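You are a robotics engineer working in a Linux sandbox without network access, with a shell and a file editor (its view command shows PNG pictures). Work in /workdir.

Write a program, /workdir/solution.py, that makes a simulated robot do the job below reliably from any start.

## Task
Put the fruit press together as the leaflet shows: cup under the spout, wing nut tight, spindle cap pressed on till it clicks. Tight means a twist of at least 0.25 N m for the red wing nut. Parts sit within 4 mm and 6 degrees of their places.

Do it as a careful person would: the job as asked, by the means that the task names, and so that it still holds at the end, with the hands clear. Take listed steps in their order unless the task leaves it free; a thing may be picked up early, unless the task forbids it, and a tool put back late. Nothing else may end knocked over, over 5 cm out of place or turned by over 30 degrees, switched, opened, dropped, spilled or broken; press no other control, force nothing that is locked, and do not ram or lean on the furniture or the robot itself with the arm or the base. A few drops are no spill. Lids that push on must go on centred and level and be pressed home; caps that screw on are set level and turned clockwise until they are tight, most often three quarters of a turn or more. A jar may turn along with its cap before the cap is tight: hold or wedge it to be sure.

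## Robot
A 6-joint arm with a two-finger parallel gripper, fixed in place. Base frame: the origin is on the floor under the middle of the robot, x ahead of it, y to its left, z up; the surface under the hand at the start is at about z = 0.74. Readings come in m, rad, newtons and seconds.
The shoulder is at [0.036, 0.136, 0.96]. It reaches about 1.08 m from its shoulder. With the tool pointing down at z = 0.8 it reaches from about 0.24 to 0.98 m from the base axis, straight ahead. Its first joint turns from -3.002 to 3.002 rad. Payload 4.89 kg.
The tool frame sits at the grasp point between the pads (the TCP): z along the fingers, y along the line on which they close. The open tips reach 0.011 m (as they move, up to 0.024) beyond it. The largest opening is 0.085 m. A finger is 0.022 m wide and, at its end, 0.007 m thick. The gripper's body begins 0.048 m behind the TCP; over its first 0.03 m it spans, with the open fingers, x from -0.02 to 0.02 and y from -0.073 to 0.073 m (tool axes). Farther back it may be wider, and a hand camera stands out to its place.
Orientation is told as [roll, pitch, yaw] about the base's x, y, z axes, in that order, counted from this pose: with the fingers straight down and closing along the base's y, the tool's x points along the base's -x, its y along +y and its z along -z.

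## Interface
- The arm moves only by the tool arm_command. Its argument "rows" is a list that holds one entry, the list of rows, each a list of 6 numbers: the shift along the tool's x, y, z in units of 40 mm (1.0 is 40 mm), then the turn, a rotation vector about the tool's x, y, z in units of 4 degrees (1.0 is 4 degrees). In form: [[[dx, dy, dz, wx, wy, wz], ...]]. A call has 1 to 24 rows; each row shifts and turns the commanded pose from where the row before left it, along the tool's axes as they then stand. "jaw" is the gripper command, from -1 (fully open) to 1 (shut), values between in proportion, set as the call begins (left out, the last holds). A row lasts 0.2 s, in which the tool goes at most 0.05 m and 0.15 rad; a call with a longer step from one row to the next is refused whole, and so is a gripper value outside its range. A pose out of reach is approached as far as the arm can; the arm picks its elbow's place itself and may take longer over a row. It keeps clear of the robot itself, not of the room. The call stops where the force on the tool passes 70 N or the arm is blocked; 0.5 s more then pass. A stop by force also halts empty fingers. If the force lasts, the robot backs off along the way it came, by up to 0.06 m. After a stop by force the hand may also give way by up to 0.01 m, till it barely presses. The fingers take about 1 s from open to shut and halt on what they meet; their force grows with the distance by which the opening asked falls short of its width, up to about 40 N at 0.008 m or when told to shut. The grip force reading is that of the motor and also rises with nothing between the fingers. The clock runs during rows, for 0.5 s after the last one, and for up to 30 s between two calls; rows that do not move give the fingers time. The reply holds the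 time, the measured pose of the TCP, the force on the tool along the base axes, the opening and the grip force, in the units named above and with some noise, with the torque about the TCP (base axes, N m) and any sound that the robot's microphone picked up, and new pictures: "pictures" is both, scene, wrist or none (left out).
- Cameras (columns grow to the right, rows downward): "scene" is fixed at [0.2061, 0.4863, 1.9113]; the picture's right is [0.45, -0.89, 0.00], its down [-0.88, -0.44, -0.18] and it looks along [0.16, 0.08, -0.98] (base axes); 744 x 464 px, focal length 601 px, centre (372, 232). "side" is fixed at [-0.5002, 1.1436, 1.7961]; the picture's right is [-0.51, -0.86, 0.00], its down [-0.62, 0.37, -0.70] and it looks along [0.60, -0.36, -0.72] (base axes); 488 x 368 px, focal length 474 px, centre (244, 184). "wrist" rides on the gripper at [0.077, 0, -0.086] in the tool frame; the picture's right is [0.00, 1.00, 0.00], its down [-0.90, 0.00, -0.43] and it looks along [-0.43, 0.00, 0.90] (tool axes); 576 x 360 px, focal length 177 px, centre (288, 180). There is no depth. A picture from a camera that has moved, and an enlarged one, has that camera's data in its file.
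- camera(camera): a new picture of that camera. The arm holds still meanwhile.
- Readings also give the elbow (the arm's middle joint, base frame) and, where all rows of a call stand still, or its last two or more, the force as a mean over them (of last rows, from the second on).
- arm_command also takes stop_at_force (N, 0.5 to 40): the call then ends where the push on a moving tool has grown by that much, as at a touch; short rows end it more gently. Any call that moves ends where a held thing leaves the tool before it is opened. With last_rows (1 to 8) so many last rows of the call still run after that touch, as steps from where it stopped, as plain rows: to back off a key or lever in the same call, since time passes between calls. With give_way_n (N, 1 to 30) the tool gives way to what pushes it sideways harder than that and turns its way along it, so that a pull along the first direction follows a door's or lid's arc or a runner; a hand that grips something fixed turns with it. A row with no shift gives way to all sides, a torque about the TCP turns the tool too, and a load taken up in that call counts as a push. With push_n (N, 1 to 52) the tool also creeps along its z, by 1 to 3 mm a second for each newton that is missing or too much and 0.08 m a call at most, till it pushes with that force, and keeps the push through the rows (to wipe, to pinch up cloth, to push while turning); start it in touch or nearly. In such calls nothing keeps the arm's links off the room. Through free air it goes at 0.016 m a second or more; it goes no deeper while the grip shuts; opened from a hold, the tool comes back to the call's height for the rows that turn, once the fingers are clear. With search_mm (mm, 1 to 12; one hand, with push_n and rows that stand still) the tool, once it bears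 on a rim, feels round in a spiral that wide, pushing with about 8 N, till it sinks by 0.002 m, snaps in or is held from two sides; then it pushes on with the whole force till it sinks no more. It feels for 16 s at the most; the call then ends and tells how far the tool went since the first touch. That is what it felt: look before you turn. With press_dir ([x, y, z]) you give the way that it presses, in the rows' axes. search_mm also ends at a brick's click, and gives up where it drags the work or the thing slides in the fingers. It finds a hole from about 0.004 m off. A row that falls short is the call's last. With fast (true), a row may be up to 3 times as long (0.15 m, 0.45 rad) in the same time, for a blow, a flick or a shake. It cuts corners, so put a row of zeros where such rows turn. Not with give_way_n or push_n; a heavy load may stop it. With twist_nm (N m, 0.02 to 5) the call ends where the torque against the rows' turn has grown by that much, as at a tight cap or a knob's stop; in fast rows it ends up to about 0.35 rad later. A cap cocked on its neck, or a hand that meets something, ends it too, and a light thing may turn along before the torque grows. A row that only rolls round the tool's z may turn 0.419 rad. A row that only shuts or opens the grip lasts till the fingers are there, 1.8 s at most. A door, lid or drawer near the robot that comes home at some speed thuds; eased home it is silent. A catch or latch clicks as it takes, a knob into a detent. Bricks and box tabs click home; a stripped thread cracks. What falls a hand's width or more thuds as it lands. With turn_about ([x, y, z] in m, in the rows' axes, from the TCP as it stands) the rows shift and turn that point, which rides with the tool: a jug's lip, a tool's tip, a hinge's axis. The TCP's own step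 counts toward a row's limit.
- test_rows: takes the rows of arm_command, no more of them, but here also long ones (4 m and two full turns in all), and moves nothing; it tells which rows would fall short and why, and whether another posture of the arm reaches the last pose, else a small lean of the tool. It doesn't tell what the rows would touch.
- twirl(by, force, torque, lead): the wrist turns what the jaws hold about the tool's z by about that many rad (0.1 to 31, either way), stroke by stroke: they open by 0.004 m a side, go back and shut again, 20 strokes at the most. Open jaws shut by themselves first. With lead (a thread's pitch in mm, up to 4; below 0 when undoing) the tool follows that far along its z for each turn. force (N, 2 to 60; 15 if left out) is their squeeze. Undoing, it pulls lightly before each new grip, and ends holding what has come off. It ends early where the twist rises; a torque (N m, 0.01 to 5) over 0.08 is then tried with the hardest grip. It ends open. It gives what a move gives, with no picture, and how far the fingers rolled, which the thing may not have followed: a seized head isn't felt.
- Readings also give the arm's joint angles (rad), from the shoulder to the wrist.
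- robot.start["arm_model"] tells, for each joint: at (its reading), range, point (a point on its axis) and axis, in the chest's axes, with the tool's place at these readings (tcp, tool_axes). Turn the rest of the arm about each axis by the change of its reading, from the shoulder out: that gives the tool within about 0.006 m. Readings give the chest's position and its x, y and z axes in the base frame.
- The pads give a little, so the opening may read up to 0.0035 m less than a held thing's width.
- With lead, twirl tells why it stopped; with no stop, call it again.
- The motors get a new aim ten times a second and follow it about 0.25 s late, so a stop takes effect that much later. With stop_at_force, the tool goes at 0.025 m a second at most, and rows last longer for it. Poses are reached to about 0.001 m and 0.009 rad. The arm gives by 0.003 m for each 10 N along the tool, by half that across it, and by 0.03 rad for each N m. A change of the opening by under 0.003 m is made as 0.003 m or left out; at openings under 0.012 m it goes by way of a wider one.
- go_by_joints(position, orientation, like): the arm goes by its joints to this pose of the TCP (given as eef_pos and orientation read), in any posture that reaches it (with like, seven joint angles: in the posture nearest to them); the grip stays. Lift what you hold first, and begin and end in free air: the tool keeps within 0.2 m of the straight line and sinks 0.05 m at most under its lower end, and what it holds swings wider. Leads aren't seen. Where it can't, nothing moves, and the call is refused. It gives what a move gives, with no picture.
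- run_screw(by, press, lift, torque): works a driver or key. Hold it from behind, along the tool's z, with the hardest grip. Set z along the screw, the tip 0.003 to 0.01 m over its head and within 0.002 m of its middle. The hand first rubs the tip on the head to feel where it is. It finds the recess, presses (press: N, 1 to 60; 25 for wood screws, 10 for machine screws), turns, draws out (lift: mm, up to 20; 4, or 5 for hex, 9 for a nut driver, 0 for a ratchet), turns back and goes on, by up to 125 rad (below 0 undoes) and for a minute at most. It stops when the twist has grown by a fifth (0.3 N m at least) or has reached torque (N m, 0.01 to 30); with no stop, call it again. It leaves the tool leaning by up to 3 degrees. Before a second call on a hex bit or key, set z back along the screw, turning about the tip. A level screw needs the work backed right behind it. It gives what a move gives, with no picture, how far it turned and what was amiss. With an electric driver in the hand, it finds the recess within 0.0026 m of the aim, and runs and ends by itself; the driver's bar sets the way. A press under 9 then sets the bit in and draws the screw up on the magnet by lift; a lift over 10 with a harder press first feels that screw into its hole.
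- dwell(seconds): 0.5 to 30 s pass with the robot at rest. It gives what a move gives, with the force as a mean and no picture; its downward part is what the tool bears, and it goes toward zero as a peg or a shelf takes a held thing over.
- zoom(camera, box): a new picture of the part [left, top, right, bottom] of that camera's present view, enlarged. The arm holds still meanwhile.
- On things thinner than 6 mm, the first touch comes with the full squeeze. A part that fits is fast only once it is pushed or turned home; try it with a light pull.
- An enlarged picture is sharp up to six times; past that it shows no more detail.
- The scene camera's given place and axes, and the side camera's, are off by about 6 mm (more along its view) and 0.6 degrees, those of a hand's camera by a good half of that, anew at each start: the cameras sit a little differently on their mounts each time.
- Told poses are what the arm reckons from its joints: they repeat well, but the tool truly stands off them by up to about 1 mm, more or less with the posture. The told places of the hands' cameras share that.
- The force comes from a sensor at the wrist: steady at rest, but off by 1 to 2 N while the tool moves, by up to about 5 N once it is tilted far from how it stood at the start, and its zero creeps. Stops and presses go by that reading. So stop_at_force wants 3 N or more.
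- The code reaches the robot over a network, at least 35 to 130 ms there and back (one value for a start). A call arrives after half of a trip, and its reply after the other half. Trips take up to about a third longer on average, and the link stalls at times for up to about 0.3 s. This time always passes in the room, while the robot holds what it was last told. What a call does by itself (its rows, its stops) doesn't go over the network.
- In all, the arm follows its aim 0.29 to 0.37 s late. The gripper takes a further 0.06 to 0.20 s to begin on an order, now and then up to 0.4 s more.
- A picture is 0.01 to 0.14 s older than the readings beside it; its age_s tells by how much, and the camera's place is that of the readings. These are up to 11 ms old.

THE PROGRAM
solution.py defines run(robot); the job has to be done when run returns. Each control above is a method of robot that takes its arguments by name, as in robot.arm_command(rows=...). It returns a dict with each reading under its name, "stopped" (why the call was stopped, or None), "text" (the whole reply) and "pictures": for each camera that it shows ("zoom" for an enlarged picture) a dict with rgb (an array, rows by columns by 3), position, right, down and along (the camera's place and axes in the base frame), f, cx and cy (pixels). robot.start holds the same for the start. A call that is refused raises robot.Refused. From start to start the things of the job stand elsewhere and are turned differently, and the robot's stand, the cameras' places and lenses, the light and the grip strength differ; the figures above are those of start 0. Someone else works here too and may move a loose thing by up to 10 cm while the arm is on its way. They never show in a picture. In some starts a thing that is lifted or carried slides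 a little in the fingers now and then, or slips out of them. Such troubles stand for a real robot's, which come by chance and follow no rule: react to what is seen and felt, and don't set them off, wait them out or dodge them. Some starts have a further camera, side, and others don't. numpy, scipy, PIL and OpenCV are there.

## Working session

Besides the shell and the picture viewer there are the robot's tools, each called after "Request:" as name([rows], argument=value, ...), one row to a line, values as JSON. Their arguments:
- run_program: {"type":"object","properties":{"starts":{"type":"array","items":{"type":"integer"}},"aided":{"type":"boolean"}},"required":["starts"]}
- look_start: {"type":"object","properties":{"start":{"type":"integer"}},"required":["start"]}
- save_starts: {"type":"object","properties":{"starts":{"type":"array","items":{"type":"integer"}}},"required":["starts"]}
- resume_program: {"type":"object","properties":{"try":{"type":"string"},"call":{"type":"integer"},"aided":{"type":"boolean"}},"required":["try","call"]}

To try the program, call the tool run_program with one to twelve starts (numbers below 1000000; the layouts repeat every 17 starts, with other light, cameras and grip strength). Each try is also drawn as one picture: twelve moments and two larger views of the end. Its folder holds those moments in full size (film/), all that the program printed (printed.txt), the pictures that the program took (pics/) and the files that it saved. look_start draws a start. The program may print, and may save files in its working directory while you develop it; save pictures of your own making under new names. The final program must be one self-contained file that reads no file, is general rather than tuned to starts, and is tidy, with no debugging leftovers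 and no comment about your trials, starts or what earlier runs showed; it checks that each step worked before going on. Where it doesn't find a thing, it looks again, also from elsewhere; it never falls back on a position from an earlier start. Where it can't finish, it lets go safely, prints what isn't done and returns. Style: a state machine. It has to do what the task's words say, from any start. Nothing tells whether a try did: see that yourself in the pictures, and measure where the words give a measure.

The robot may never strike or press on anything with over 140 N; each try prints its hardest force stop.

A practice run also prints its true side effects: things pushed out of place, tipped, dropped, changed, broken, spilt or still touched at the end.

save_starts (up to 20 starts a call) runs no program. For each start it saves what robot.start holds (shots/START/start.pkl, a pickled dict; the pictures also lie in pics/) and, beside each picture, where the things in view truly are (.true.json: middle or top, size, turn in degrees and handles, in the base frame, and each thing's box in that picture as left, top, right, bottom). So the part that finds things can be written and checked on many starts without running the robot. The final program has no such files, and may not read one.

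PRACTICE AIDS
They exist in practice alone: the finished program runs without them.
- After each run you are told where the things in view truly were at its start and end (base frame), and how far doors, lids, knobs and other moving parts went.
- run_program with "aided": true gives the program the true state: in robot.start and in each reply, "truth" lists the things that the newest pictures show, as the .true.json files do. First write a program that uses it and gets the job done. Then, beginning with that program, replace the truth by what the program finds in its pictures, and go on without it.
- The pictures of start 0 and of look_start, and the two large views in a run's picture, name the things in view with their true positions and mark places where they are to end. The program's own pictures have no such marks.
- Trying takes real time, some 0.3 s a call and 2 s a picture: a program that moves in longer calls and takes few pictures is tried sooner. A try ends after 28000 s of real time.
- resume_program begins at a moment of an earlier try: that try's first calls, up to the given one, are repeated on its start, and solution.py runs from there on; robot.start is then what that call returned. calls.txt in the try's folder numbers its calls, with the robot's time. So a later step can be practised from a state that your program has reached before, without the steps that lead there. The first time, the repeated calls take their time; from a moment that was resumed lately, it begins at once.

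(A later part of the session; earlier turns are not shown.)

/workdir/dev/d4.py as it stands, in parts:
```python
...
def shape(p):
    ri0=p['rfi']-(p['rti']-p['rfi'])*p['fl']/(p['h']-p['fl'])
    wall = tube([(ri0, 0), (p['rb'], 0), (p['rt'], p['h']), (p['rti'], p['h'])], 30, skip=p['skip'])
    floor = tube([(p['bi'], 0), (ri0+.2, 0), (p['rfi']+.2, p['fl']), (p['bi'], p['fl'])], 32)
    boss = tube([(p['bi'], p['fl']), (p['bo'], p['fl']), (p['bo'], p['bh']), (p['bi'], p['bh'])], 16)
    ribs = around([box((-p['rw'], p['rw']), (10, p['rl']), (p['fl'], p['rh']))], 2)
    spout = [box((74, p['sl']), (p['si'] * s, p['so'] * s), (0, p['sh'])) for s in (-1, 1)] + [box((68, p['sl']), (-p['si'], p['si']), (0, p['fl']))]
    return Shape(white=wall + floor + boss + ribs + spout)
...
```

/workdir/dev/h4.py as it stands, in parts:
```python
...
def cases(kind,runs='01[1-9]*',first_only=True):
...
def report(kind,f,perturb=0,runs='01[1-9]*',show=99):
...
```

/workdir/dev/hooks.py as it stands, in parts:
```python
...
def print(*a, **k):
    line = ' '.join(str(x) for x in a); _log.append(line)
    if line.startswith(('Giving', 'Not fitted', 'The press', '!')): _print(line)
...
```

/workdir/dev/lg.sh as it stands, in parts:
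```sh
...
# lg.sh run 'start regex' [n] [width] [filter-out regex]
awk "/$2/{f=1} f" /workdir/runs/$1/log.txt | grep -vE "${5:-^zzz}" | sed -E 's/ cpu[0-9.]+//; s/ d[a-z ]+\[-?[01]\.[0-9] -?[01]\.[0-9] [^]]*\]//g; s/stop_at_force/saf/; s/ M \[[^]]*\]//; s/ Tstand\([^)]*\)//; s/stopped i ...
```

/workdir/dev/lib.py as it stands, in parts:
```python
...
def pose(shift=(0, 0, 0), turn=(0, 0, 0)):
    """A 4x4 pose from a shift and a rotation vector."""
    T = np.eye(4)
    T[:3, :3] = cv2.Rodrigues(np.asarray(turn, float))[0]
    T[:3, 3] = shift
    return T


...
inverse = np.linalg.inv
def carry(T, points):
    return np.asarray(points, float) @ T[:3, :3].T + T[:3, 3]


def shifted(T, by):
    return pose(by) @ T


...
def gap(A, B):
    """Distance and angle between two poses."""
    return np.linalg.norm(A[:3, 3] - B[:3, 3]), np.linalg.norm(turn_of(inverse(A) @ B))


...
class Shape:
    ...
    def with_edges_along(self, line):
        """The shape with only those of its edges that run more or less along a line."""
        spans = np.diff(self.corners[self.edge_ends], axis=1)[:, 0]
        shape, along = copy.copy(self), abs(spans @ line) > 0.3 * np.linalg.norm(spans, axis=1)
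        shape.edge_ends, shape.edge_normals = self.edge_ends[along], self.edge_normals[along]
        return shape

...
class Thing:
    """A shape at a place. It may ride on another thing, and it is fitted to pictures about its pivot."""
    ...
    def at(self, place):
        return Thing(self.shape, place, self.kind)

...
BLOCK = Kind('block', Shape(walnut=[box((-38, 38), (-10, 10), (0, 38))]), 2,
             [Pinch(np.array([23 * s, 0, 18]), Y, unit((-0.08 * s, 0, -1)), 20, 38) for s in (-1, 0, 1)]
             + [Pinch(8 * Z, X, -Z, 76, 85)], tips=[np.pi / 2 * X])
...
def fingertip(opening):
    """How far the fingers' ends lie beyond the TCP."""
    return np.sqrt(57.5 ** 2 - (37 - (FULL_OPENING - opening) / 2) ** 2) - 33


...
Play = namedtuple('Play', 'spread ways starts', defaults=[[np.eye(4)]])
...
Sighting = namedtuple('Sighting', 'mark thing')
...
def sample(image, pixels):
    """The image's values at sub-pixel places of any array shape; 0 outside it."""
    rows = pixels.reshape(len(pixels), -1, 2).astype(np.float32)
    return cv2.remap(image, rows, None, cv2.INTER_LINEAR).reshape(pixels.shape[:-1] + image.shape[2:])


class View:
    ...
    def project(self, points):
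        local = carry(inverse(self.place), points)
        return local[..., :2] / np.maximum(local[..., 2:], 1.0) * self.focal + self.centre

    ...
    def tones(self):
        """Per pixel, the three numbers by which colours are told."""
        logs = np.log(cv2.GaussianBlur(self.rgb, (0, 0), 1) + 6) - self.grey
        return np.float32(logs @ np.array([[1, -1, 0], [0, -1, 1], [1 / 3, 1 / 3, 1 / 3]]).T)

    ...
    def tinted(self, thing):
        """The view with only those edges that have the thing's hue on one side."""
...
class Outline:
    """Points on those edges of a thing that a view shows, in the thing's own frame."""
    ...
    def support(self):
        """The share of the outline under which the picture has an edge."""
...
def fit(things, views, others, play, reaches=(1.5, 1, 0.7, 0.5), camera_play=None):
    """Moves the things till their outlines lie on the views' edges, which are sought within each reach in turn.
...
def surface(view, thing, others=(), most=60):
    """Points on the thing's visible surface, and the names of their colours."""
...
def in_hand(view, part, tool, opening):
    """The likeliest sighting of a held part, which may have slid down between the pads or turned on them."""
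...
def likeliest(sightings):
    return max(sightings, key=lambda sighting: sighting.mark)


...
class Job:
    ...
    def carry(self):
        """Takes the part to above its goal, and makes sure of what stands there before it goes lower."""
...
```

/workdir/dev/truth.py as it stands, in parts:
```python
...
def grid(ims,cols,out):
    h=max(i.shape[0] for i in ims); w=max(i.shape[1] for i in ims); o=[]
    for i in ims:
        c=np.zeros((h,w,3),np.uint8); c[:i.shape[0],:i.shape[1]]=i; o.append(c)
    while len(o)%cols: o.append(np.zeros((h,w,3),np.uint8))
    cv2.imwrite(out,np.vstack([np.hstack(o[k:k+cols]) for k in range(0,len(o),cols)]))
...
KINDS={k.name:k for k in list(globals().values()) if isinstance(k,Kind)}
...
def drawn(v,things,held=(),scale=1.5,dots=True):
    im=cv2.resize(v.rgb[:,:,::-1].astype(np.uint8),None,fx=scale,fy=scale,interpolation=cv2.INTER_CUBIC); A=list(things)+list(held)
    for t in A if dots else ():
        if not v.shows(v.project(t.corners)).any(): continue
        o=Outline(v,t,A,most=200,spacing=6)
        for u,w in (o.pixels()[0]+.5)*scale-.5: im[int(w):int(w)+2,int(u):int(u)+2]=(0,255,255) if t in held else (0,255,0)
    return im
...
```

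View /workdir/pics/m1.png

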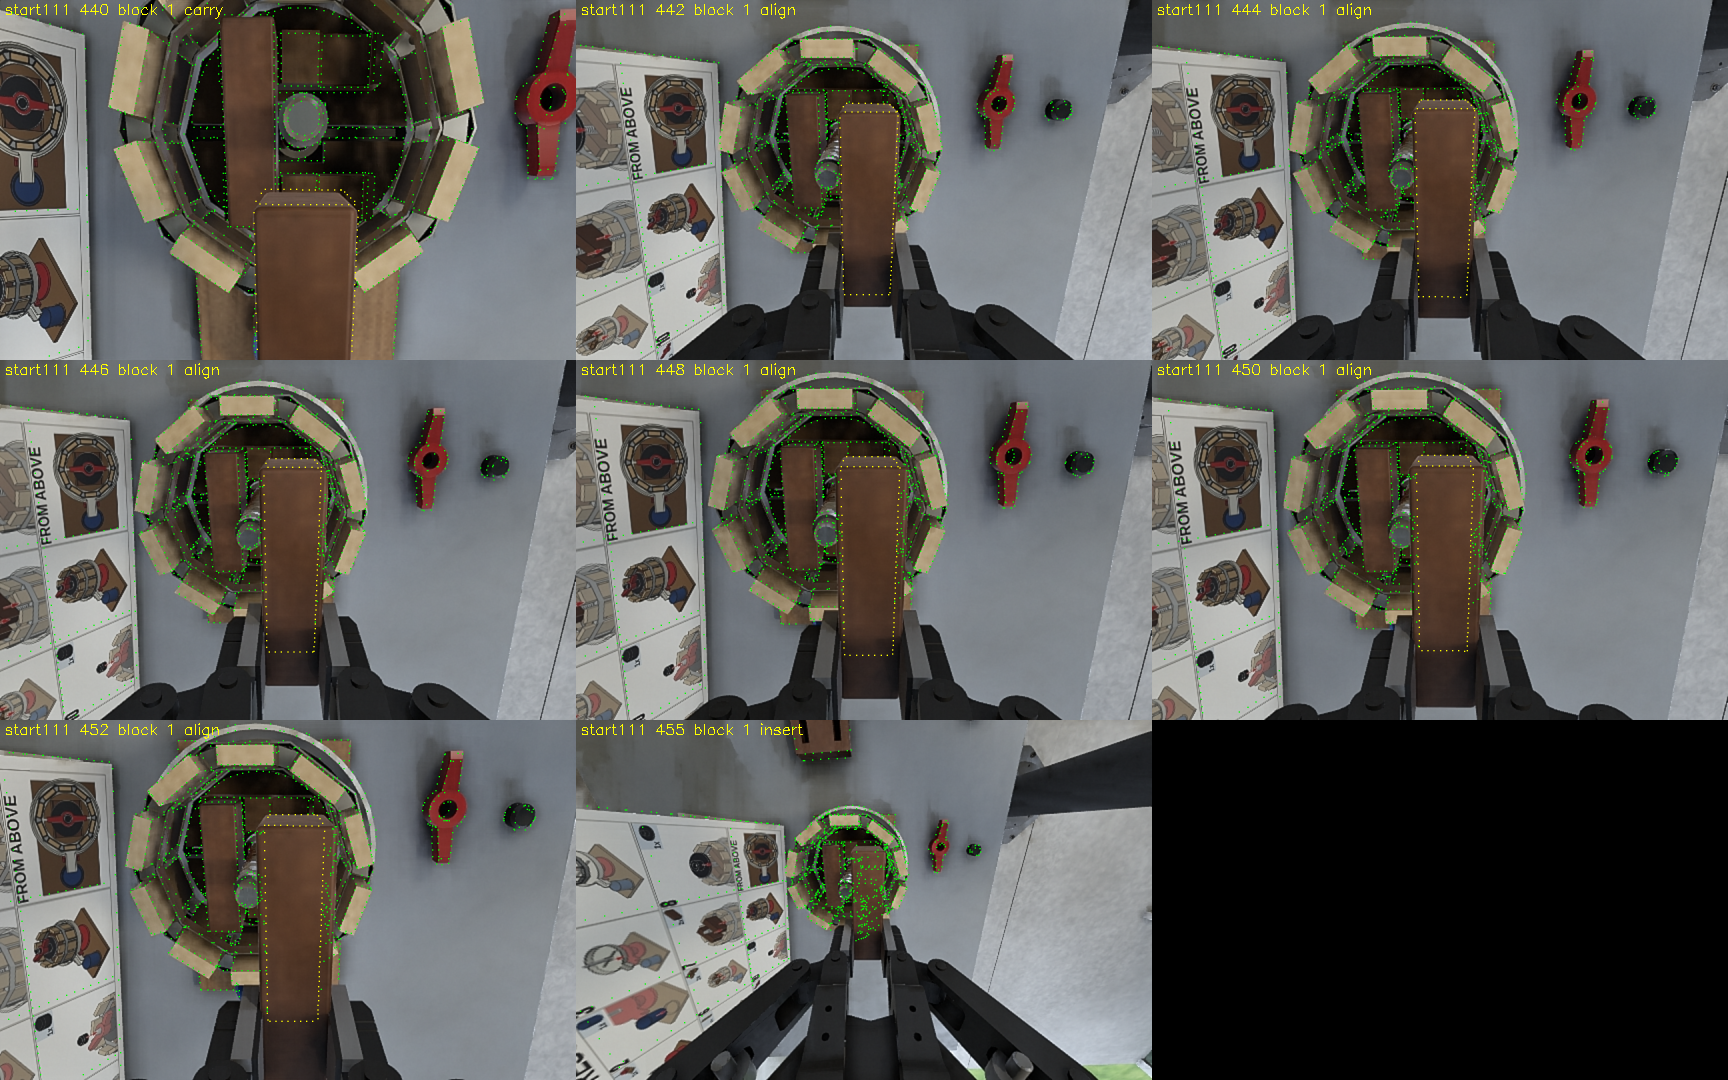

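```bash
cd /workdir/dev && cat h5.py | head -60; ls ../runs | tail -40
```

```text
from h4 import *
def new(view, part, tool, opening):
    def sighting(down, turn):
        held = Thing(crosswise, shifted(pads @ pose(turn=turn) @ inverse(pads) @ part.place, -down * Z), part.kind)
        held.pivot = inverse(part.place) @ pads
        fit([held], [view], (), play, (2.5, 2, 1.5, 1, 0.7, 0.5))
        slide = held.place @ held.pivot
        share = sample(view.tint, view.project(carry(held.place, face))).mean()
        mark = Outline(view, held).support() * share ** 2
        return Sighting(mark - np.linalg.norm((slide - pads)[:3, 3] * (0.025, 0.025, 0.005)) - 0.5 * gap(pads, slide)[1], part.at(held.place))
    view = view.tinted(part)
    face = carry(inverse(part.place), surface(view, part)[0])
    pads, across = tool @ pose((fingertip(opening) - 8) * Z), part.place[:3, :3].T @ tool[:3, 1]
    crosswise, sway = part.shape.with_edges_along(across), np.ptp(part.shape.corners @ across) / 4000
    play = Play(np.array([2, 0.3, 3, sway, 0.06, sway]), [])
    spins = (-0.1,-0.05,0,0.05,0.1) if part.kind is PAN else (0,)
    return likeliest([sighting(down, (0, turn, spin)) for down in (0, 3, 6, 9) for turn in (-0.08, -0.04, 0, 0.04, 0.08) for spin in spins])
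if __name__=="__main__": report(KINDS[sys.argv[1]],new,int(sys.argv[2]),show=1.8)
016_start2
016_start3
016_start5
016_start6
016_start7
016_start8
016_start9
017_start0
017_start1
017_start6
017_start9
018_start40
018_start41
018_start42
018_start43
018_start44
018_start45
018_start46
018_start47
019_start102
019_start103
019_start104
019_start105
019_start106
019_start107
019_start108
019_start109
020_start103
021_start102
022_start108
023_start110
023_start116
024_start110
024_start111
024_start112
024_start113
024_start114
024_start115
024_start116
024_start117
```

```bash
cd /workdir && grep -h "block . ALIGN" runs/024*/log.txt runs/019*/log.txt | sed -E 's/Tstand\([^)]*\)//; s/Tcage\([^)]*\)//; s/cpu[0-9.]+//' | cut -c1-140
```

```text
block 2 ALIGN #401-403  slide[-2.1 -0.0 -0.2 | -0.0 0.4 0.0]  
block 1 ALIGN #423-425  slide[-0.6 0.0 -0.3 | 0.0 0.8 0.0]   Tblock(-0.1 -0.6 0.4 0 t1)
block 2 ALIGN #419-421  slide[0.1 0.0 -0.2 | 0.0 -0.0 -0.0]  
block 1 ALIGN #441-443  slide[-1.8 0.0 8.7 | -0.0 -0.3 0.0]   Tblock(-0.9 1.2 -8.1 1 t0)
block 1 ALIGN #443-445  slide[-1.0 -0.0 5.7 | 0.0 0.3 -0.0]   Tblock(-1.9 1.2 -14.1 1 t0)
block 1 ALIGN #445-447  slide[-1.7 -0.0 9.0 | 0.0 0.2 -0.0]   Tblock(-1.9 1.2 -23.1 -0 t1)
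block 1 ALIGN #447-449  slide[-1.4 -0.0 5.9 | 0.0 0.4 -0.0]   Tblock(-2.9 2.2 -29.1 1 t1)
block 1 ALIGN #449-451  slide[-1.9 0.0 9.5 | -0.0 0.3 0.0]  
block 1 ALIGN #451-453  slide[-0.2 0.0 1.3 | 0.0 0.0 -0.0]  
block 1 ALIGN #408-410  slide[-1.1 -0.0 0.8 | -0.1 3.0 0.2]   Tblock(-0.3 -1.5 2.0 0 t3)
block 1 ALIGN #410-412  slide[-0.1 -0.0 0.3 | -0.0 -0.0 0.1]   Tblock(-0.3 -1.5 2.0 -1 t3)
block 2 ALIGN #432-434  slide[-0.5 -0.0 0.9 | -0.0 2.7 0.1]  
block 2 ALIGN #388-390  slide[-1.2 -0.0 -0.8 | -0.0 0.8 0.0]  
block 1 ALIGN #411-413  slide[-1.2 0.0 0.8 | -0.0 2.2 0.0]   Tblock(1.3 -0.5 2.2 -0 t2)
block 1 ALIGN #396-398  slide[0.0 0.0 0.4 | 0.0 0.0 -0.0]   Tblock(0.3 0.7 -0.3 -0 t1)
block 2 ALIGN #418-420  slide[-0.7 0.0 -1.0 | 0.0 0.7 -0.0]  
block 1 ALIGN #386-388  slide[-1.7 -0.1 1.9 | -0.0 2.5 0.0]  
block 2 ALIGN #408-410  slide[-1.6 -0.1 2.5 | -0.0 2.2 0.1]   Tblock(0.3 1.2 1.8 -1 t3)
block 2 ALIGN #460-462  slide[-1.2 -0.0 1.9 | -0.0 -1.5 0.0]  
block 1 ALIGN #501-503  slide[-0.9 -0.0 1.0 | -0.0 2.4 0.0]   Tblock(-0.2 -0.4 2.2 -0 t3)
block 2 ALIGN #380-382  slide[-0.6 0.0 2.1 | 0.0 0.0 -0.0]   Tblock(1.3 1.1 -0.6 -0 t1)
block 1 ALIGN #402-404  slide[-0.4 -0.0 -1.5 | -0.0 1.0 0.0]  
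block 1 ALIGN #436-438  slide[-0.4 -0.0 2.3 | 0.0 -1.9 -0.0]   Tblock(-2.0 1.4 -1.3 -0 t3)
block 2 ALIGN #501-503  slide[0.5 0.0 1.2 | 0.0 -1.2 -0.0]  
block 2 ALIGN #394-396  slide[-0.2 0.0 0.5 | 0.0 0.3 -0.0]  
block 1 ALIGN #416-418  slide[-0.0 0.0 -0.5 | 0.0 0.2 -0.0]   Tblock(-1.1 -1.1 1.1 -0 t0)
block 1 ALIGN #434-436  slide[-1.2 -0.0 -0.4 | -0.0 0.8 0.0]  
block 2 ALIGN #456-458  slide[-2.0 0.0 0.9 | 0.0 4.6 0.0]   Tblock(1.6 -0.3 0.9 0 t1)
block 2 ALIGN #458-460  slide[0.0 0.0 0.1 | 0.0 -0.1 -0.0]   Tblock(1.6 -0.3 -0.1 0 t1)
```

```bash
cd /workdir/dev && cat h4.py; sed -n 1,60p h3.py
```

```text
from truth import *
import re,time
def cases(kind,runs='01[1-9]*',first_only=True):
    for r in sorted(glob.glob('/workdir/runs/'+runs)):
        if not os.path.exists(r+'/log.txt') or not os.path.exists(r+'/views.pkl'): continue
        S=pickle.load(open(r+'/states.pkl','rb')); V=pickle.load(open(r+'/views.pkl','rb')); last=''
        for l in open(r+'/log.txt'):
            m=re.search(r'^(.*) ALIGN #(\d+)-(\d+)',l)
            if re.search(r' GRASP #',l): last=''
            if not m or not m[1].startswith(kind.name): continue
            if first_only and last: continue
            last=m[1]; a,b=int(m[2]),int(m[3])
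            if a+1 not in V or b not in S or S[b]['load'] is None: continue
            T={k:np.array([float(x) for x in v.replace('t','').split()]) for k,v in re.findall(r' T(\w+)\(([^)]*)\)',l)}
            try: v,things,H=shot(r,a+1)
            except Exception: continue
            v.screens=v.screens[:1]; tool=v.d['tool']
            prior=Thing(kind.shape,tool@S[a]['load'],kind); after=tool@S[b]['load']
            base=T.get('cage' if kind is STAVE else 'stand'); own=T.get(kind.name)
            true=None if base is None or own is None else after[:3,3]-(own[:3]-base[:3]*(1,1,0))
            yield os.path.basename(r),a+1,v,prior,after,true,own
def report(kind,f,perturb=0,runs='01[1-9]*',show=99):
    rng=np.random.default_rng(0); E=[];E0=[];names=[];t0=time.time()
    for r,c,v,prior,after,true,own in cases(kind,runs):
        tool=v.d['tool']; m,h=f(v,prior,tool,v.d['opening']); R=tool[:3,:3].T
        ref=true if true is not None else prior.place[:3,3]
        D=inverse(tool)@h.place@inverse(prior.place)@tool
        E.append(np.r_[R@(h.place[:3,3]-ref),np.degrees(turn_of(D)),m,true is not None,R@(after[:3,3]-ref)]); names.append('%s:%d'%(r[1:].replace('_start','/'),c))
        P=tool@pose((fingertip(v.d['opening'])-8)*Z)
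        for k in range(perturb):
            b=h.at(shifted(P@pose((rng.uniform(-1,1),0,0),(0,rng.uniform(-.08,.08),0))@inverse(P)@h.place,rng.uniform(0,10)*Z))
            m2,g=f(v,b,tool,v.d['opening']); E0.append(np.r_[R@(g.place-h.place)[:3,3],np.degrees(gap(g.place,h.place)[1])])
    E=np.array(E); k=E[:,7]>0
    print(kind.name,len(E),'cases, truth',k.sum(),'time %.1f'%((time.time()-t0)/len(E)/(1+perturb)),'marks',np.percentile(E[:,6],[0,10,50,100]))
    if k.any(): print('  new mean',E[k,:3].mean(0),'sd',E[k,:3].std(0),' old mean',E[k,8:].mean(0),'sd',E[k,8:].std(0))
    if (~k).any(): print('  vs prior mean',E[~k,:3].mean(0),'sd',E[~k,:3].std(0))
    print('  turn mean',E[:,3:6].mean(0),'sd',E[:,3:6].std(0))
    for n,e in zip(names,E):
        if (abs(e[:2]).max()>show or abs(e[2])>2*show): print('   ',n,e)
    if perturb:
        E0=np.array(E0); ok=(abs(E0[:,:2]).max(1)<1.2)&(abs(E0[:,2])<2.5); print('  recovered',ok.sum(),len(ok)); print(E0[~ok][:6])
from h1 import *
rng=np.random.default_rng(0)
for kind in (STAVE,CUP,PAN,CAGE,BOARD):
  E=[];M=[];E0=[]
  for r,c,v,T,h in cases(['011_start1','011_start4','011_start11'],kind):
    tool=v.d['tool']; m,a=in_hand(v,h,tool,v.d['opening']); P=tool@pose((fingertip(v.d['opening'])-8)*Z)
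    d=lambda t,u:np.r_[(carry(inverse(tool),t.place[:3,3])-carry(inverse(tool),u.place[:3,3])),np.degrees(turn_of(inverse(tool)@t.place@inverse(u.place)@tool))]
    E0.append(d(a,h)); M.append(m)
    for k in range(4):
        b=h.at(P@pose((rng.uniform(-5,5),0,rng.uniform(-9,2)),(0,rng.uniform(-.12,.12),0))@inverse(P)@h.place)
        m,f=in_hand(v,b,tool,v.d['opening']); E.append(np.r_[d(f,a),m])
  E=np.array(E); ok=(abs(E[:,:2]).max(1)<1.2)&(abs(E[:,2])<2.5)
  print(kind.name,'marks',np.round(np.percentile(M,[0,50,100]),2),'own change mean',np.mean(E0,0),'sd',np.std(E0,0),'max',abs(np.array(E0)).max(0),'\n  recovered',ok.sum(),len(ok)); print(E[~ok][:8])
```

```bash
cd /workdir/dev && cat > h6.py <<'E'
from h4 import *
ims=[]
for r,c,v,prior,after,true,own in cases(BLOCK,'0[12][1-9]*'):
    tool=v.d['tool']; m,h=in_hand(v,prior,tool,v.d['opening'])
    t=v.tinted(prior)
    P=v.project(prior.corners); lo=P.min(0)-20; hi=P.max(0)+20; lo=lo.clip(0,v.size-1).astype(int); hi=hi.clip(0,v.size).astype(int)
    im=drawn(v,[prior],[h],1.0); im=np.clip(im.astype(float)*1.4,0,255).astype(np.uint8)
    a=im[lo[1]:hi[1],lo[0]:hi[0]]; b=np.uint8(255*t.tint[lo[1]:hi[1],lo[0]:hi[0]])[...,None].repeat(3,2)
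    o=np.hstack([a,b]); o=cv2.resize(o,None,fx=250/o.shape[0],fy=250/o.shape[0])[:,:260].copy()
    cv2.putText(o,'%s:%d %.2f'%(r[1:].replace('_start','/'),c,m),(2,10),0,.4,(0,255,255),1); ims.append(o)
print(len(ims)); grid(ims,7,'/workdir/pics/m1.png')
E
python3 h6.py
```

```text
37
```

View /workdir/pics/m1.png

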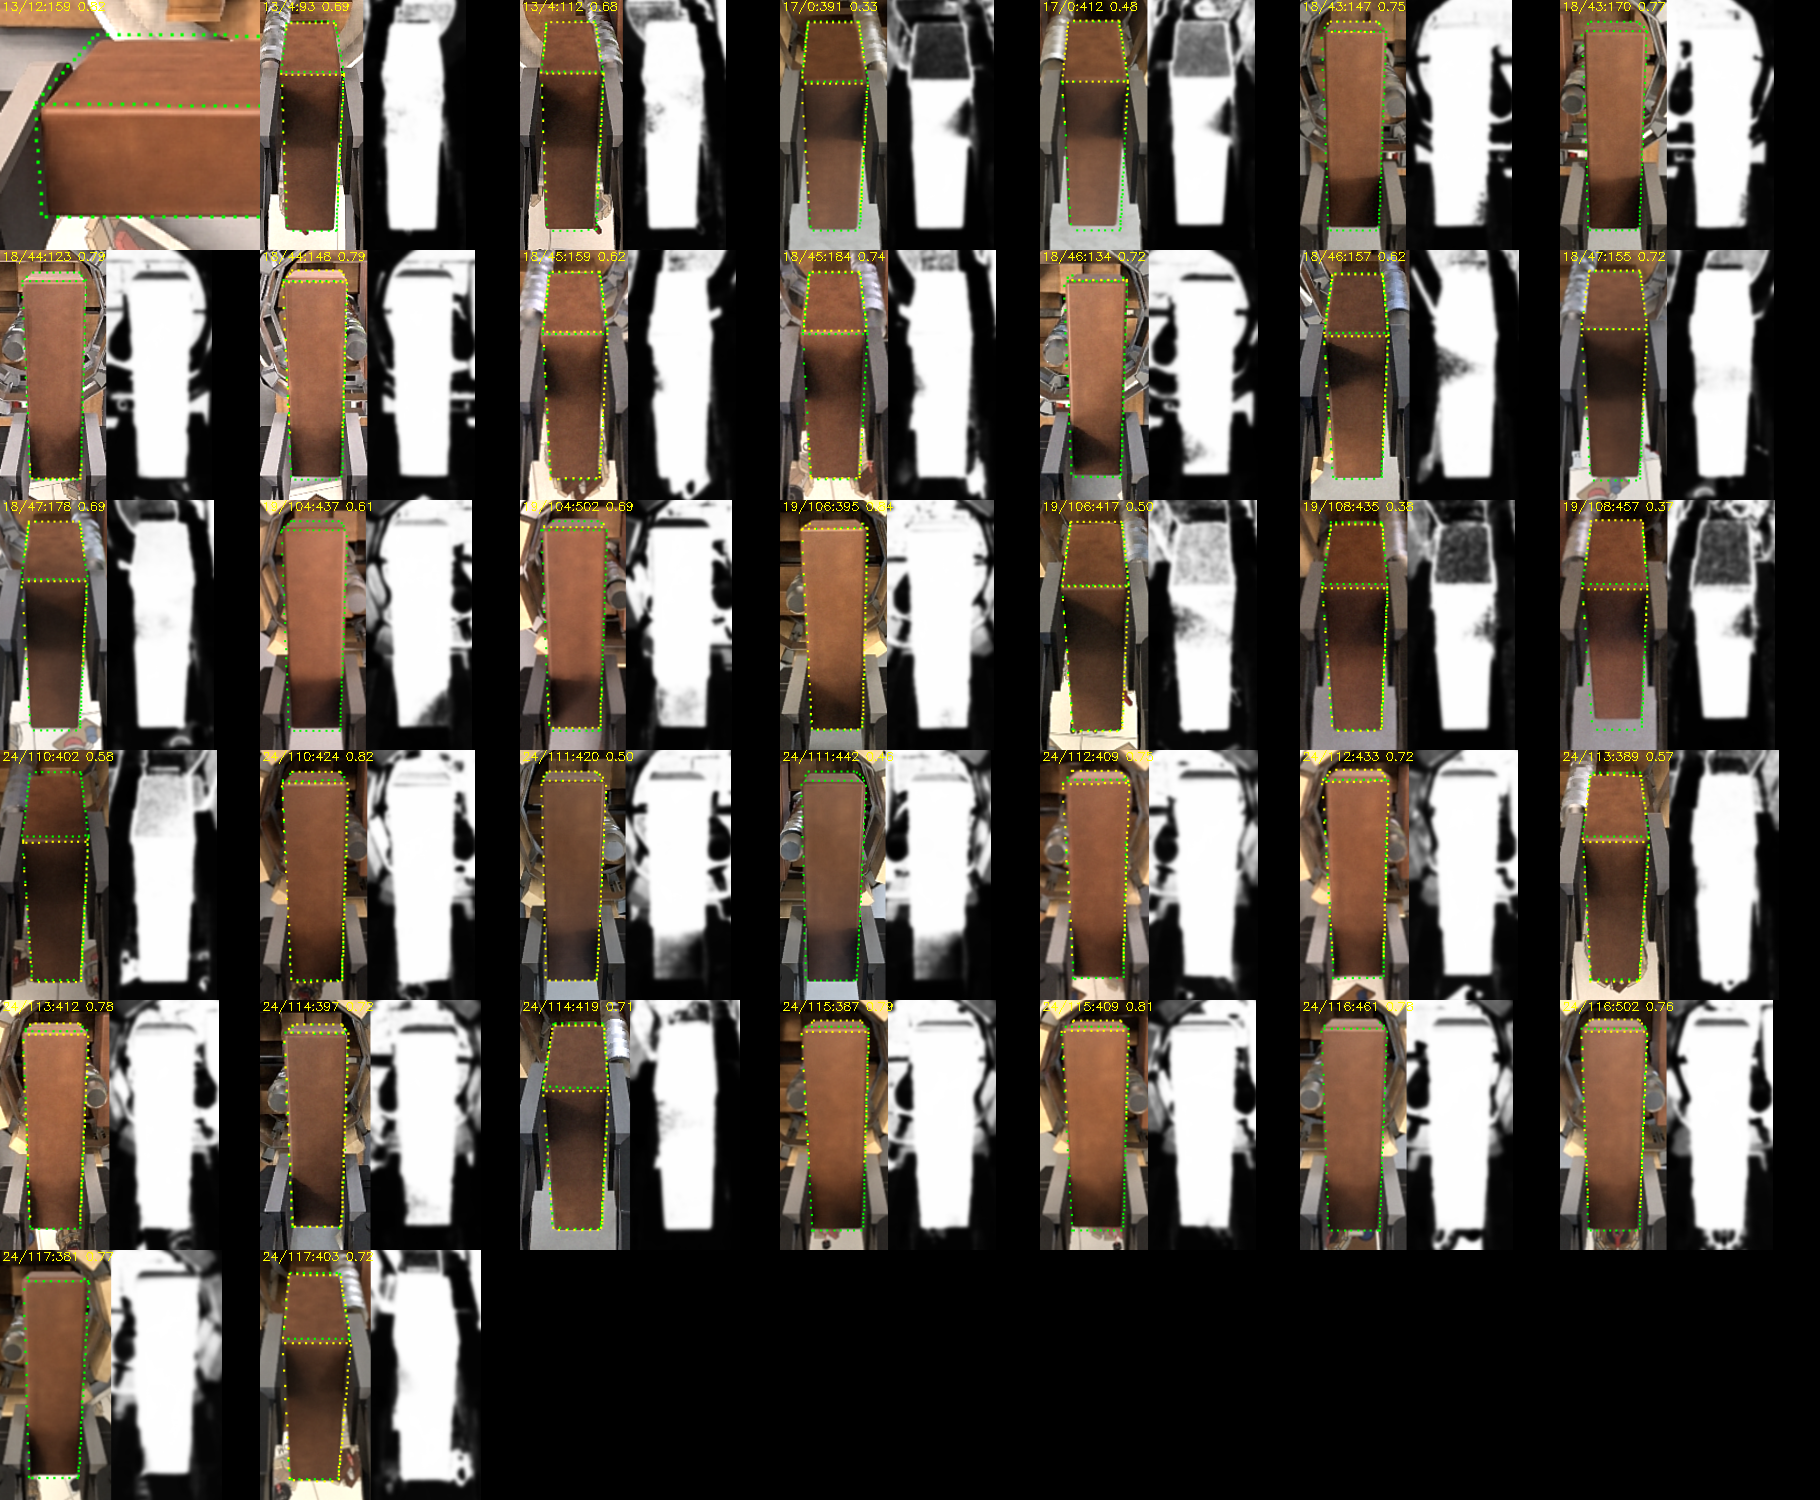

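```bash
cd /workdir/dev && nproc && cat > h7.py <<'E'
from h4 import *
import multiprocessing as mp
def make(floor,power,dark,full=0):
  def new(view, part, tool, opening):
    def sighting(place, reaches):
        held = Thing(crosswise, place)
        held.pivot = inverse(part.place) @ pads
        fit([held], [view], (), Play(np.array([2, 0.3, 3, sway, 0.06, sway]), []), reaches)
        sup=Outline(view, held).support()
        if full: sup=(1-full)*sup+full*Outline(view, part.at(held.place)).support()
        mark = sup * sample(hue, view.project(carry(held.place, face))).mean() ** power
        slide = held.place @ held.pivot
        doubt = np.linalg.norm((slide - pads)[:3, 3] * (0.025, 0.025, 0.005)) + 0.5 * gap(pads, slide)[1]
        return Sighting(mark - doubt, part.at(held.place))
    view=copy.copy(view); points=surface(view, part)[0]
    med = np.median(sample(view.tones, view.project(points)), axis=0)
    apart = np.linalg.norm(view.tones[..., :2] - med[:2], axis=2) / max(0.5 * np.linalg.norm(med[:2]), 0.15)
    apart = apart/(1+dark*np.clip(med[2]-view.tones[...,2],0,1))
    hue = cv2.GaussianBlur(1 / (1 + apart ** 6), (0, 0), 1.5); view.tint=floor+(1-floor)*hue
    face = carry(inverse(part.place), points)
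    pads, across = tool @ pose((fingertip(opening) - 8) * Z), part.place[:3, :3].T @ tool[:3, 1]
    crosswise, sway = part.shape.with_edges_along(across), np.ptp(part.shape.corners @ across) / 4000
    turns = [turn * Y for turn in (0, -0.04, 0.04, -0.08, 0.08)] + [sway * way for way in (X, -X, Z, -Z) if sway > 0.02]
    starts = [shifted(pads @ pose(turn=turn) @ inverse(pads) @ part.place, -down * Z) for down in (0, 3, 6, 9) for turn in turns]
    best = likeliest([sighting(place, (2.5, 2, 1.5, 1, 0.7, 0.5)) for place in starts])
    return likeliest([best, sighting(best.thing.place, (4, 3, 2, 1.5, 1, 0.7, 0.5))])
  return new
def job(a):
    import io,contextlib; s=io.StringIO(); cv2.setNumThreads(1)
    with contextlib.redirect_stdout(s): print(a[1],end=' '); report(KINDS[a[0]],make(*a[1]),a[2],runs='0[12][3-9]*',show=2.2)
    return s.getvalue()
if __name__=='__main__':
    L=[(k,v,int(sys.argv[3])) for k in sys.argv[1].split(',') for v in eval(sys.argv[2])]
    with mp.Pool(4) as p:
        for s in p.imap(job,L): print(s,end='')
E
OMP_NUM_THREADS=1 OPENBLAS_NUM_THREADS=1 python3 h7.py block '[(0,2,0),(0.3,2,0),(0,2,1.0),(0.2,2,0.7),(0,2,0,0.5),(0.2,2,0.7,0.5)]' 2
```

```text
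2
(0, 2, 0) block 37 cases, truth 19 time 0.7 marks [0.33 0.47 0.72 0.84]
  new mean [-0.64 -0.03  0.14] sd [1.65 1.32 2.21]  old mean [-0.57 -0.02  0.07] sd [1.56 1.33 2.19]
  vs prior mean [-0.13 -0.    0.49] sd [0.87 0.01 0.91]
  turn mean [-0.    0.54  0.02] sd [0.05 1.68 0.06]
    13/12:159 [-3.75  1.82  1.47  0.26 -0.2   0.3   0.82  1.   -2.78  1.93  0.38]
    18/43:170 [-3.12  0.24  1.75 -0.   -2.85  0.02  0.77  1.   -3.12  0.24  1.75]
    18/45:184 [-2.69 -2.05  1.22 -0.02 -0.64  0.01  0.74  1.   -2.69 -2.05  1.22]
    18/47:178 [-0.52 -2.56 -0.05 -0.01  1.27  0.    0.69  1.   -0.52 -2.56 -0.05]
    19/104:437 [-3.21 -1.    1.02  0.01 -1.94 -0.03  0.61  1.   -3.21 -1.    1.02]
    24/111:442 [-0.8   0.23  8.06 -0.   -0.27  0.    0.46  1.   -0.8   0.23  8.06]
    24/116:461 [-2.35  0.01  2.4  -0.   -1.5   0.04  0.78  0.   -2.35  0.01  2.4 ]
  recovered 62 74
[[-1.84 -0.    3.13  2.35]
 [-2.57  0.    2.19  3.01]
 [-1.94 -0.01  1.32  2.58]
 [ 1.28  0.02 -1.38  1.6 ]
 [ 2.72 -0.01 -2.33  3.17]
 [ 2.71 -0.   -2.33  3.16]]
(0.3, 2, 0) block 37 cases, truth 19 time 0.7 marks [0.35 0.5  0.73 0.86]
  new mean [-0.57 -0.03 -0.3 ] sd [1.73 1.33 1.29]  old mean [-0.57 -0.02  0.07] sd [1.56 1.33 2.19]
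  vs prior mean [-0.08  0.    0.45] sd [0.99 0.02 1.16]
  turn mean [0.   0.56 0.02] sd [0.05 1.85 0.06]
    13/12:159 [-3.75  1.82  1.47  0.26 -0.2   0.3   0.83  1.   -2.78  1.93  0.38]
    18/43:147 [-2.71  0.    4.21 -0.   -2.53  0.    0.77  0.   -0.01  0.01  1.94]
    18/43:170 [-3.12  0.24  1.75 -0.   -2.85  0.02  0.78  1.   -3.12  0.24  1.75]
    18/45:184 [-2.69 -2.05  1.22 -0.02 -0.64  0.02  0.74  1.   -2.69 -2.05  1.22]
    18/47:178 [-0.52 -2.56 -0.05 -0.01  1.27  0.    0.69  1.   -0.52 -2.56 -0.05]
    19/104:437 [-3.2  -1.    1.05  0.01 -1.92 -0.02  0.66  1.   -3.21 -1.    1.02]
    24/117:381 [ 2.96  1.05 -1.2   0.01  2.49 -0.02  0.75  1.    0.88  1.04  0.66]
  recovered 62 74
[[-1.87  0.    3.17  2.35]
 [-1.92  0.01  1.51  2.3 ]
 [-1.94 -0.01  1.3   2.59]
 [ 1.29  0.02 -1.39  1.6 ]
 [ 2.7  -0.01 -2.34  3.14]
 [-3.15  0.04  2.82  3.63]]
(0, 2, 1.0) block 37 cases, truth 19 time 0.7 marks [0.38 0.55 0.76 0.89]
  new mean [-0.58 -0.03 -0.29] sd [1.58 1.32 1.24]  old mean [-0.57 -0.02  0.07] sd [1.56 1.33 2.19]
  vs prior mean [-0.28 -0.    0.61] sd [1.05 0.02 1.21]
  turn mean [0.   0.44 0.02] sd [0.05 1.76 0.06]
    13/12:159 [-3.75  1.82  1.47  0.26 -0.2   0.3   0.82  1.   -2.78  1.93  0.38]
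    18/43:147 [-2.71 -0.    4.21  0.   -2.52  0.    0.82  0.   -0.01  0.01  1.94]
    18/43:170 [-3.11  0.24  1.75 -0.   -2.85  0.01  0.82  1.   -3.12  0.24  1.75]
    18/45:184 [-2.69 -2.05  1.22 -0.02 -0.64  0.01  0.76  1.   -2.69 -2.05  1.22]
    18/47:178 [-0.52 -2.56 -0.05 -0.01  1.27  0.    0.71  1.   -0.52 -2.56 -0.05]
    19/104:437 [-3.2  -1.    1.07  0.01 -1.91 -0.02  0.79  1.   -3.21 -1.    1.02]
    24/116:461 [-2.35  0.01  2.41 -0.   -1.5   0.04  0.81  0.   -2.35  0.01  2.4 ]
  recovered 64 74
[[-1.84 -0.01  3.13  2.35]
 [-1.92  0.01  1.51  2.3 ]
 [-1.94 -0.01  1.3   2.59]
 [ 1.28  0.02 -1.38  1.6 ]
 [-3.15  0.08  2.81  3.65]
 [-2.75  0.02  2.5   3.19]]
(0.2, 2, 0.7) block 37 cases, truth 19 time 0.7 marks [0.38 0.55 0.76 0.89]
  new mean [-0.74 -0.03 -0.17] sd [1.53 1.32 1.28]  old mean [-0.57 -0.02  0.07] sd [1.56 1.33 2.19]
  vs prior mean [-0.26  0.    0.58] sd [1.27 0.02 1.41]
  turn mean [0.   0.4  0.02] sd [0.05 2.02 0.06]
    13/12:159 [-3.75  1.82  1.47  0.26 -0.2   0.3   0.83  1.   -2.78  1.93  0.38]
    18/43:147 [-2.71  0.    4.21  0.   -2.52  0.    0.81  0.   -0.01  0.01  1.94]
    18/43:170 [-3.12  0.24  1.75 -0.   -2.85  0.01  0.82  1.   -3.12  0.24  1.75]
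    18/45:184 [-2.69 -2.05  1.23 -0.02 -0.64  0.02  0.76  1.   -2.69 -2.05  1.22]
    18/47:178 [-0.52 -2.56 -0.05 -0.01  1.27  0.    0.71  1.   -0.52 -2.56 -0.05]
    19/104:437 [-3.2  -1.    1.07  0.01 -1.91 -0.02  0.78  1.   -3.21 -1.    1.02]
    19/104:502 [-3.57  0.04  4.09  0.   -5.16 -0.03  0.78  0.   -0.43  0.01  1.63]
  recovered 62 74
[[-1.87  0.    3.17  2.35]
 [-1.92  0.01  1.51  2.3 ]
 [-1.94 -0.01  1.3   2.59]
 [ 1.29  0.02 -1.39  1.6 ]
 [-1.55  0.02  1.28  1.94]
 [-3.15  0.08  2.81  3.65]]
(0, 2, 0, 0.5) block 37 cases, truth 19 time 0.4 marks [0.24 0.41 0.59 0.78]
  new mean [-0.3  -0.03 -0.51] sd [1.91 1.32 1.45]  old mean [-0.57 -0.02  0.07] sd [1.56 1.33 2.19]
  vs prior mean [-0.16  0.    0.5 ] sd [1.19 0.02 1.11]
  turn mean [0.   0.71 0.02] sd [0.05 1.83 0.06]
    13/12:159 [-3.75  1.82  1.47  0.26 -0.2   0.3   0.78  1.   -2.78  1.93  0.38]
    18/44:123 [ 2.81  0.18 -3.13  0.01  2.04 -0.02  0.72  1.   -1.19  0.17 -0.1 ]
    18/45:184 [-2.69 -2.05  1.22 -0.02 -0.64  0.01  0.56  1.   -2.69 -2.05  1.22]
    18/46:134 [-5.03  0.22  2.77 -0.01 -5.32  0.03  0.61  1.   -1.49  0.23 -0.02]
    18/47:178 [-1.52 -2.55  1.11 -0.01 -0.26  0.01  0.59  1.   -0.52 -2.56 -0.05]
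    19/104:502 [-3.57  0.03  4.03  0.01 -5.19 -0.06  0.58  0.   -0.43  0.01  1.63]
  recovered 68 74
[[ 1.31  0.01 -0.64  3.3 ]
 [ 3.8  -0.01 -3.65  4.09]
 [ 3.8  -0.01 -3.66  4.09]
 [-4.01  0.09  3.53  4.67]
 [-2.75  0.02  2.5   3.19]
 [-2.95  0.    1.9   6.47]]
(0.2, 2, 0.7, 0.5) block 37 cases, truth 19 time 0.4 marks [0.28 0.47 0.64 0.79]
  new mean [-0.47 -0.03 -0.38] sd [1.97 1.32 1.44]  old mean [-0.57 -0.02  0.07] sd [1.56 1.33 2.19]
  vs prior mean [-0.14  0.    0.48] sd [1.2  0.02 1.11]
  turn mean [0.   0.62 0.02] sd [0.05 1.89 0.06]
    13/12:159 [-3.72  1.82  1.43  0.27 -0.21  0.3   0.79  1.   -2.78  1.93  0.38]
    18/44:123 [ 2.82  0.18 -3.13  0.01  2.05 -0.01  0.74  1.   -1.19  0.17 -0.1 ]
    18/45:184 [-2.7  -2.04  1.25 -0.04 -0.64  0.03  0.58  1.   -2.69 -2.05  1.22]
    18/46:134 [-5.03  0.23  2.78 -0.01 -5.32  0.03  0.66  1.   -1.49  0.23 -0.02]
    18/47:178 [-0.52 -2.56 -0.06 -0.01  1.27  0.01  0.61  1.   -0.52 -2.56 -0.05]
    19/104:437 [-2.3  -0.99  0.33  0.03 -0.84 -0.05  0.64  1.   -3.21 -1.    1.02]
    19/104:502 [-3.57  0.03  4.03  0.01 -5.18 -0.06  0.65  0.   -0.43  0.01  1.63]
  recovered 67 74
[[-1.48 -0.    1.3   1.73]
 [ 1.32  0.01 -0.63  3.3 ]
 [ 1.79 -0.02 -1.59  2.06]
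 [ 1.8   0.01 -1.59  2.06]
 [-4.01  0.09  3.53  4.67]
 [-2.75  0.02  2.5   3.19]]
```

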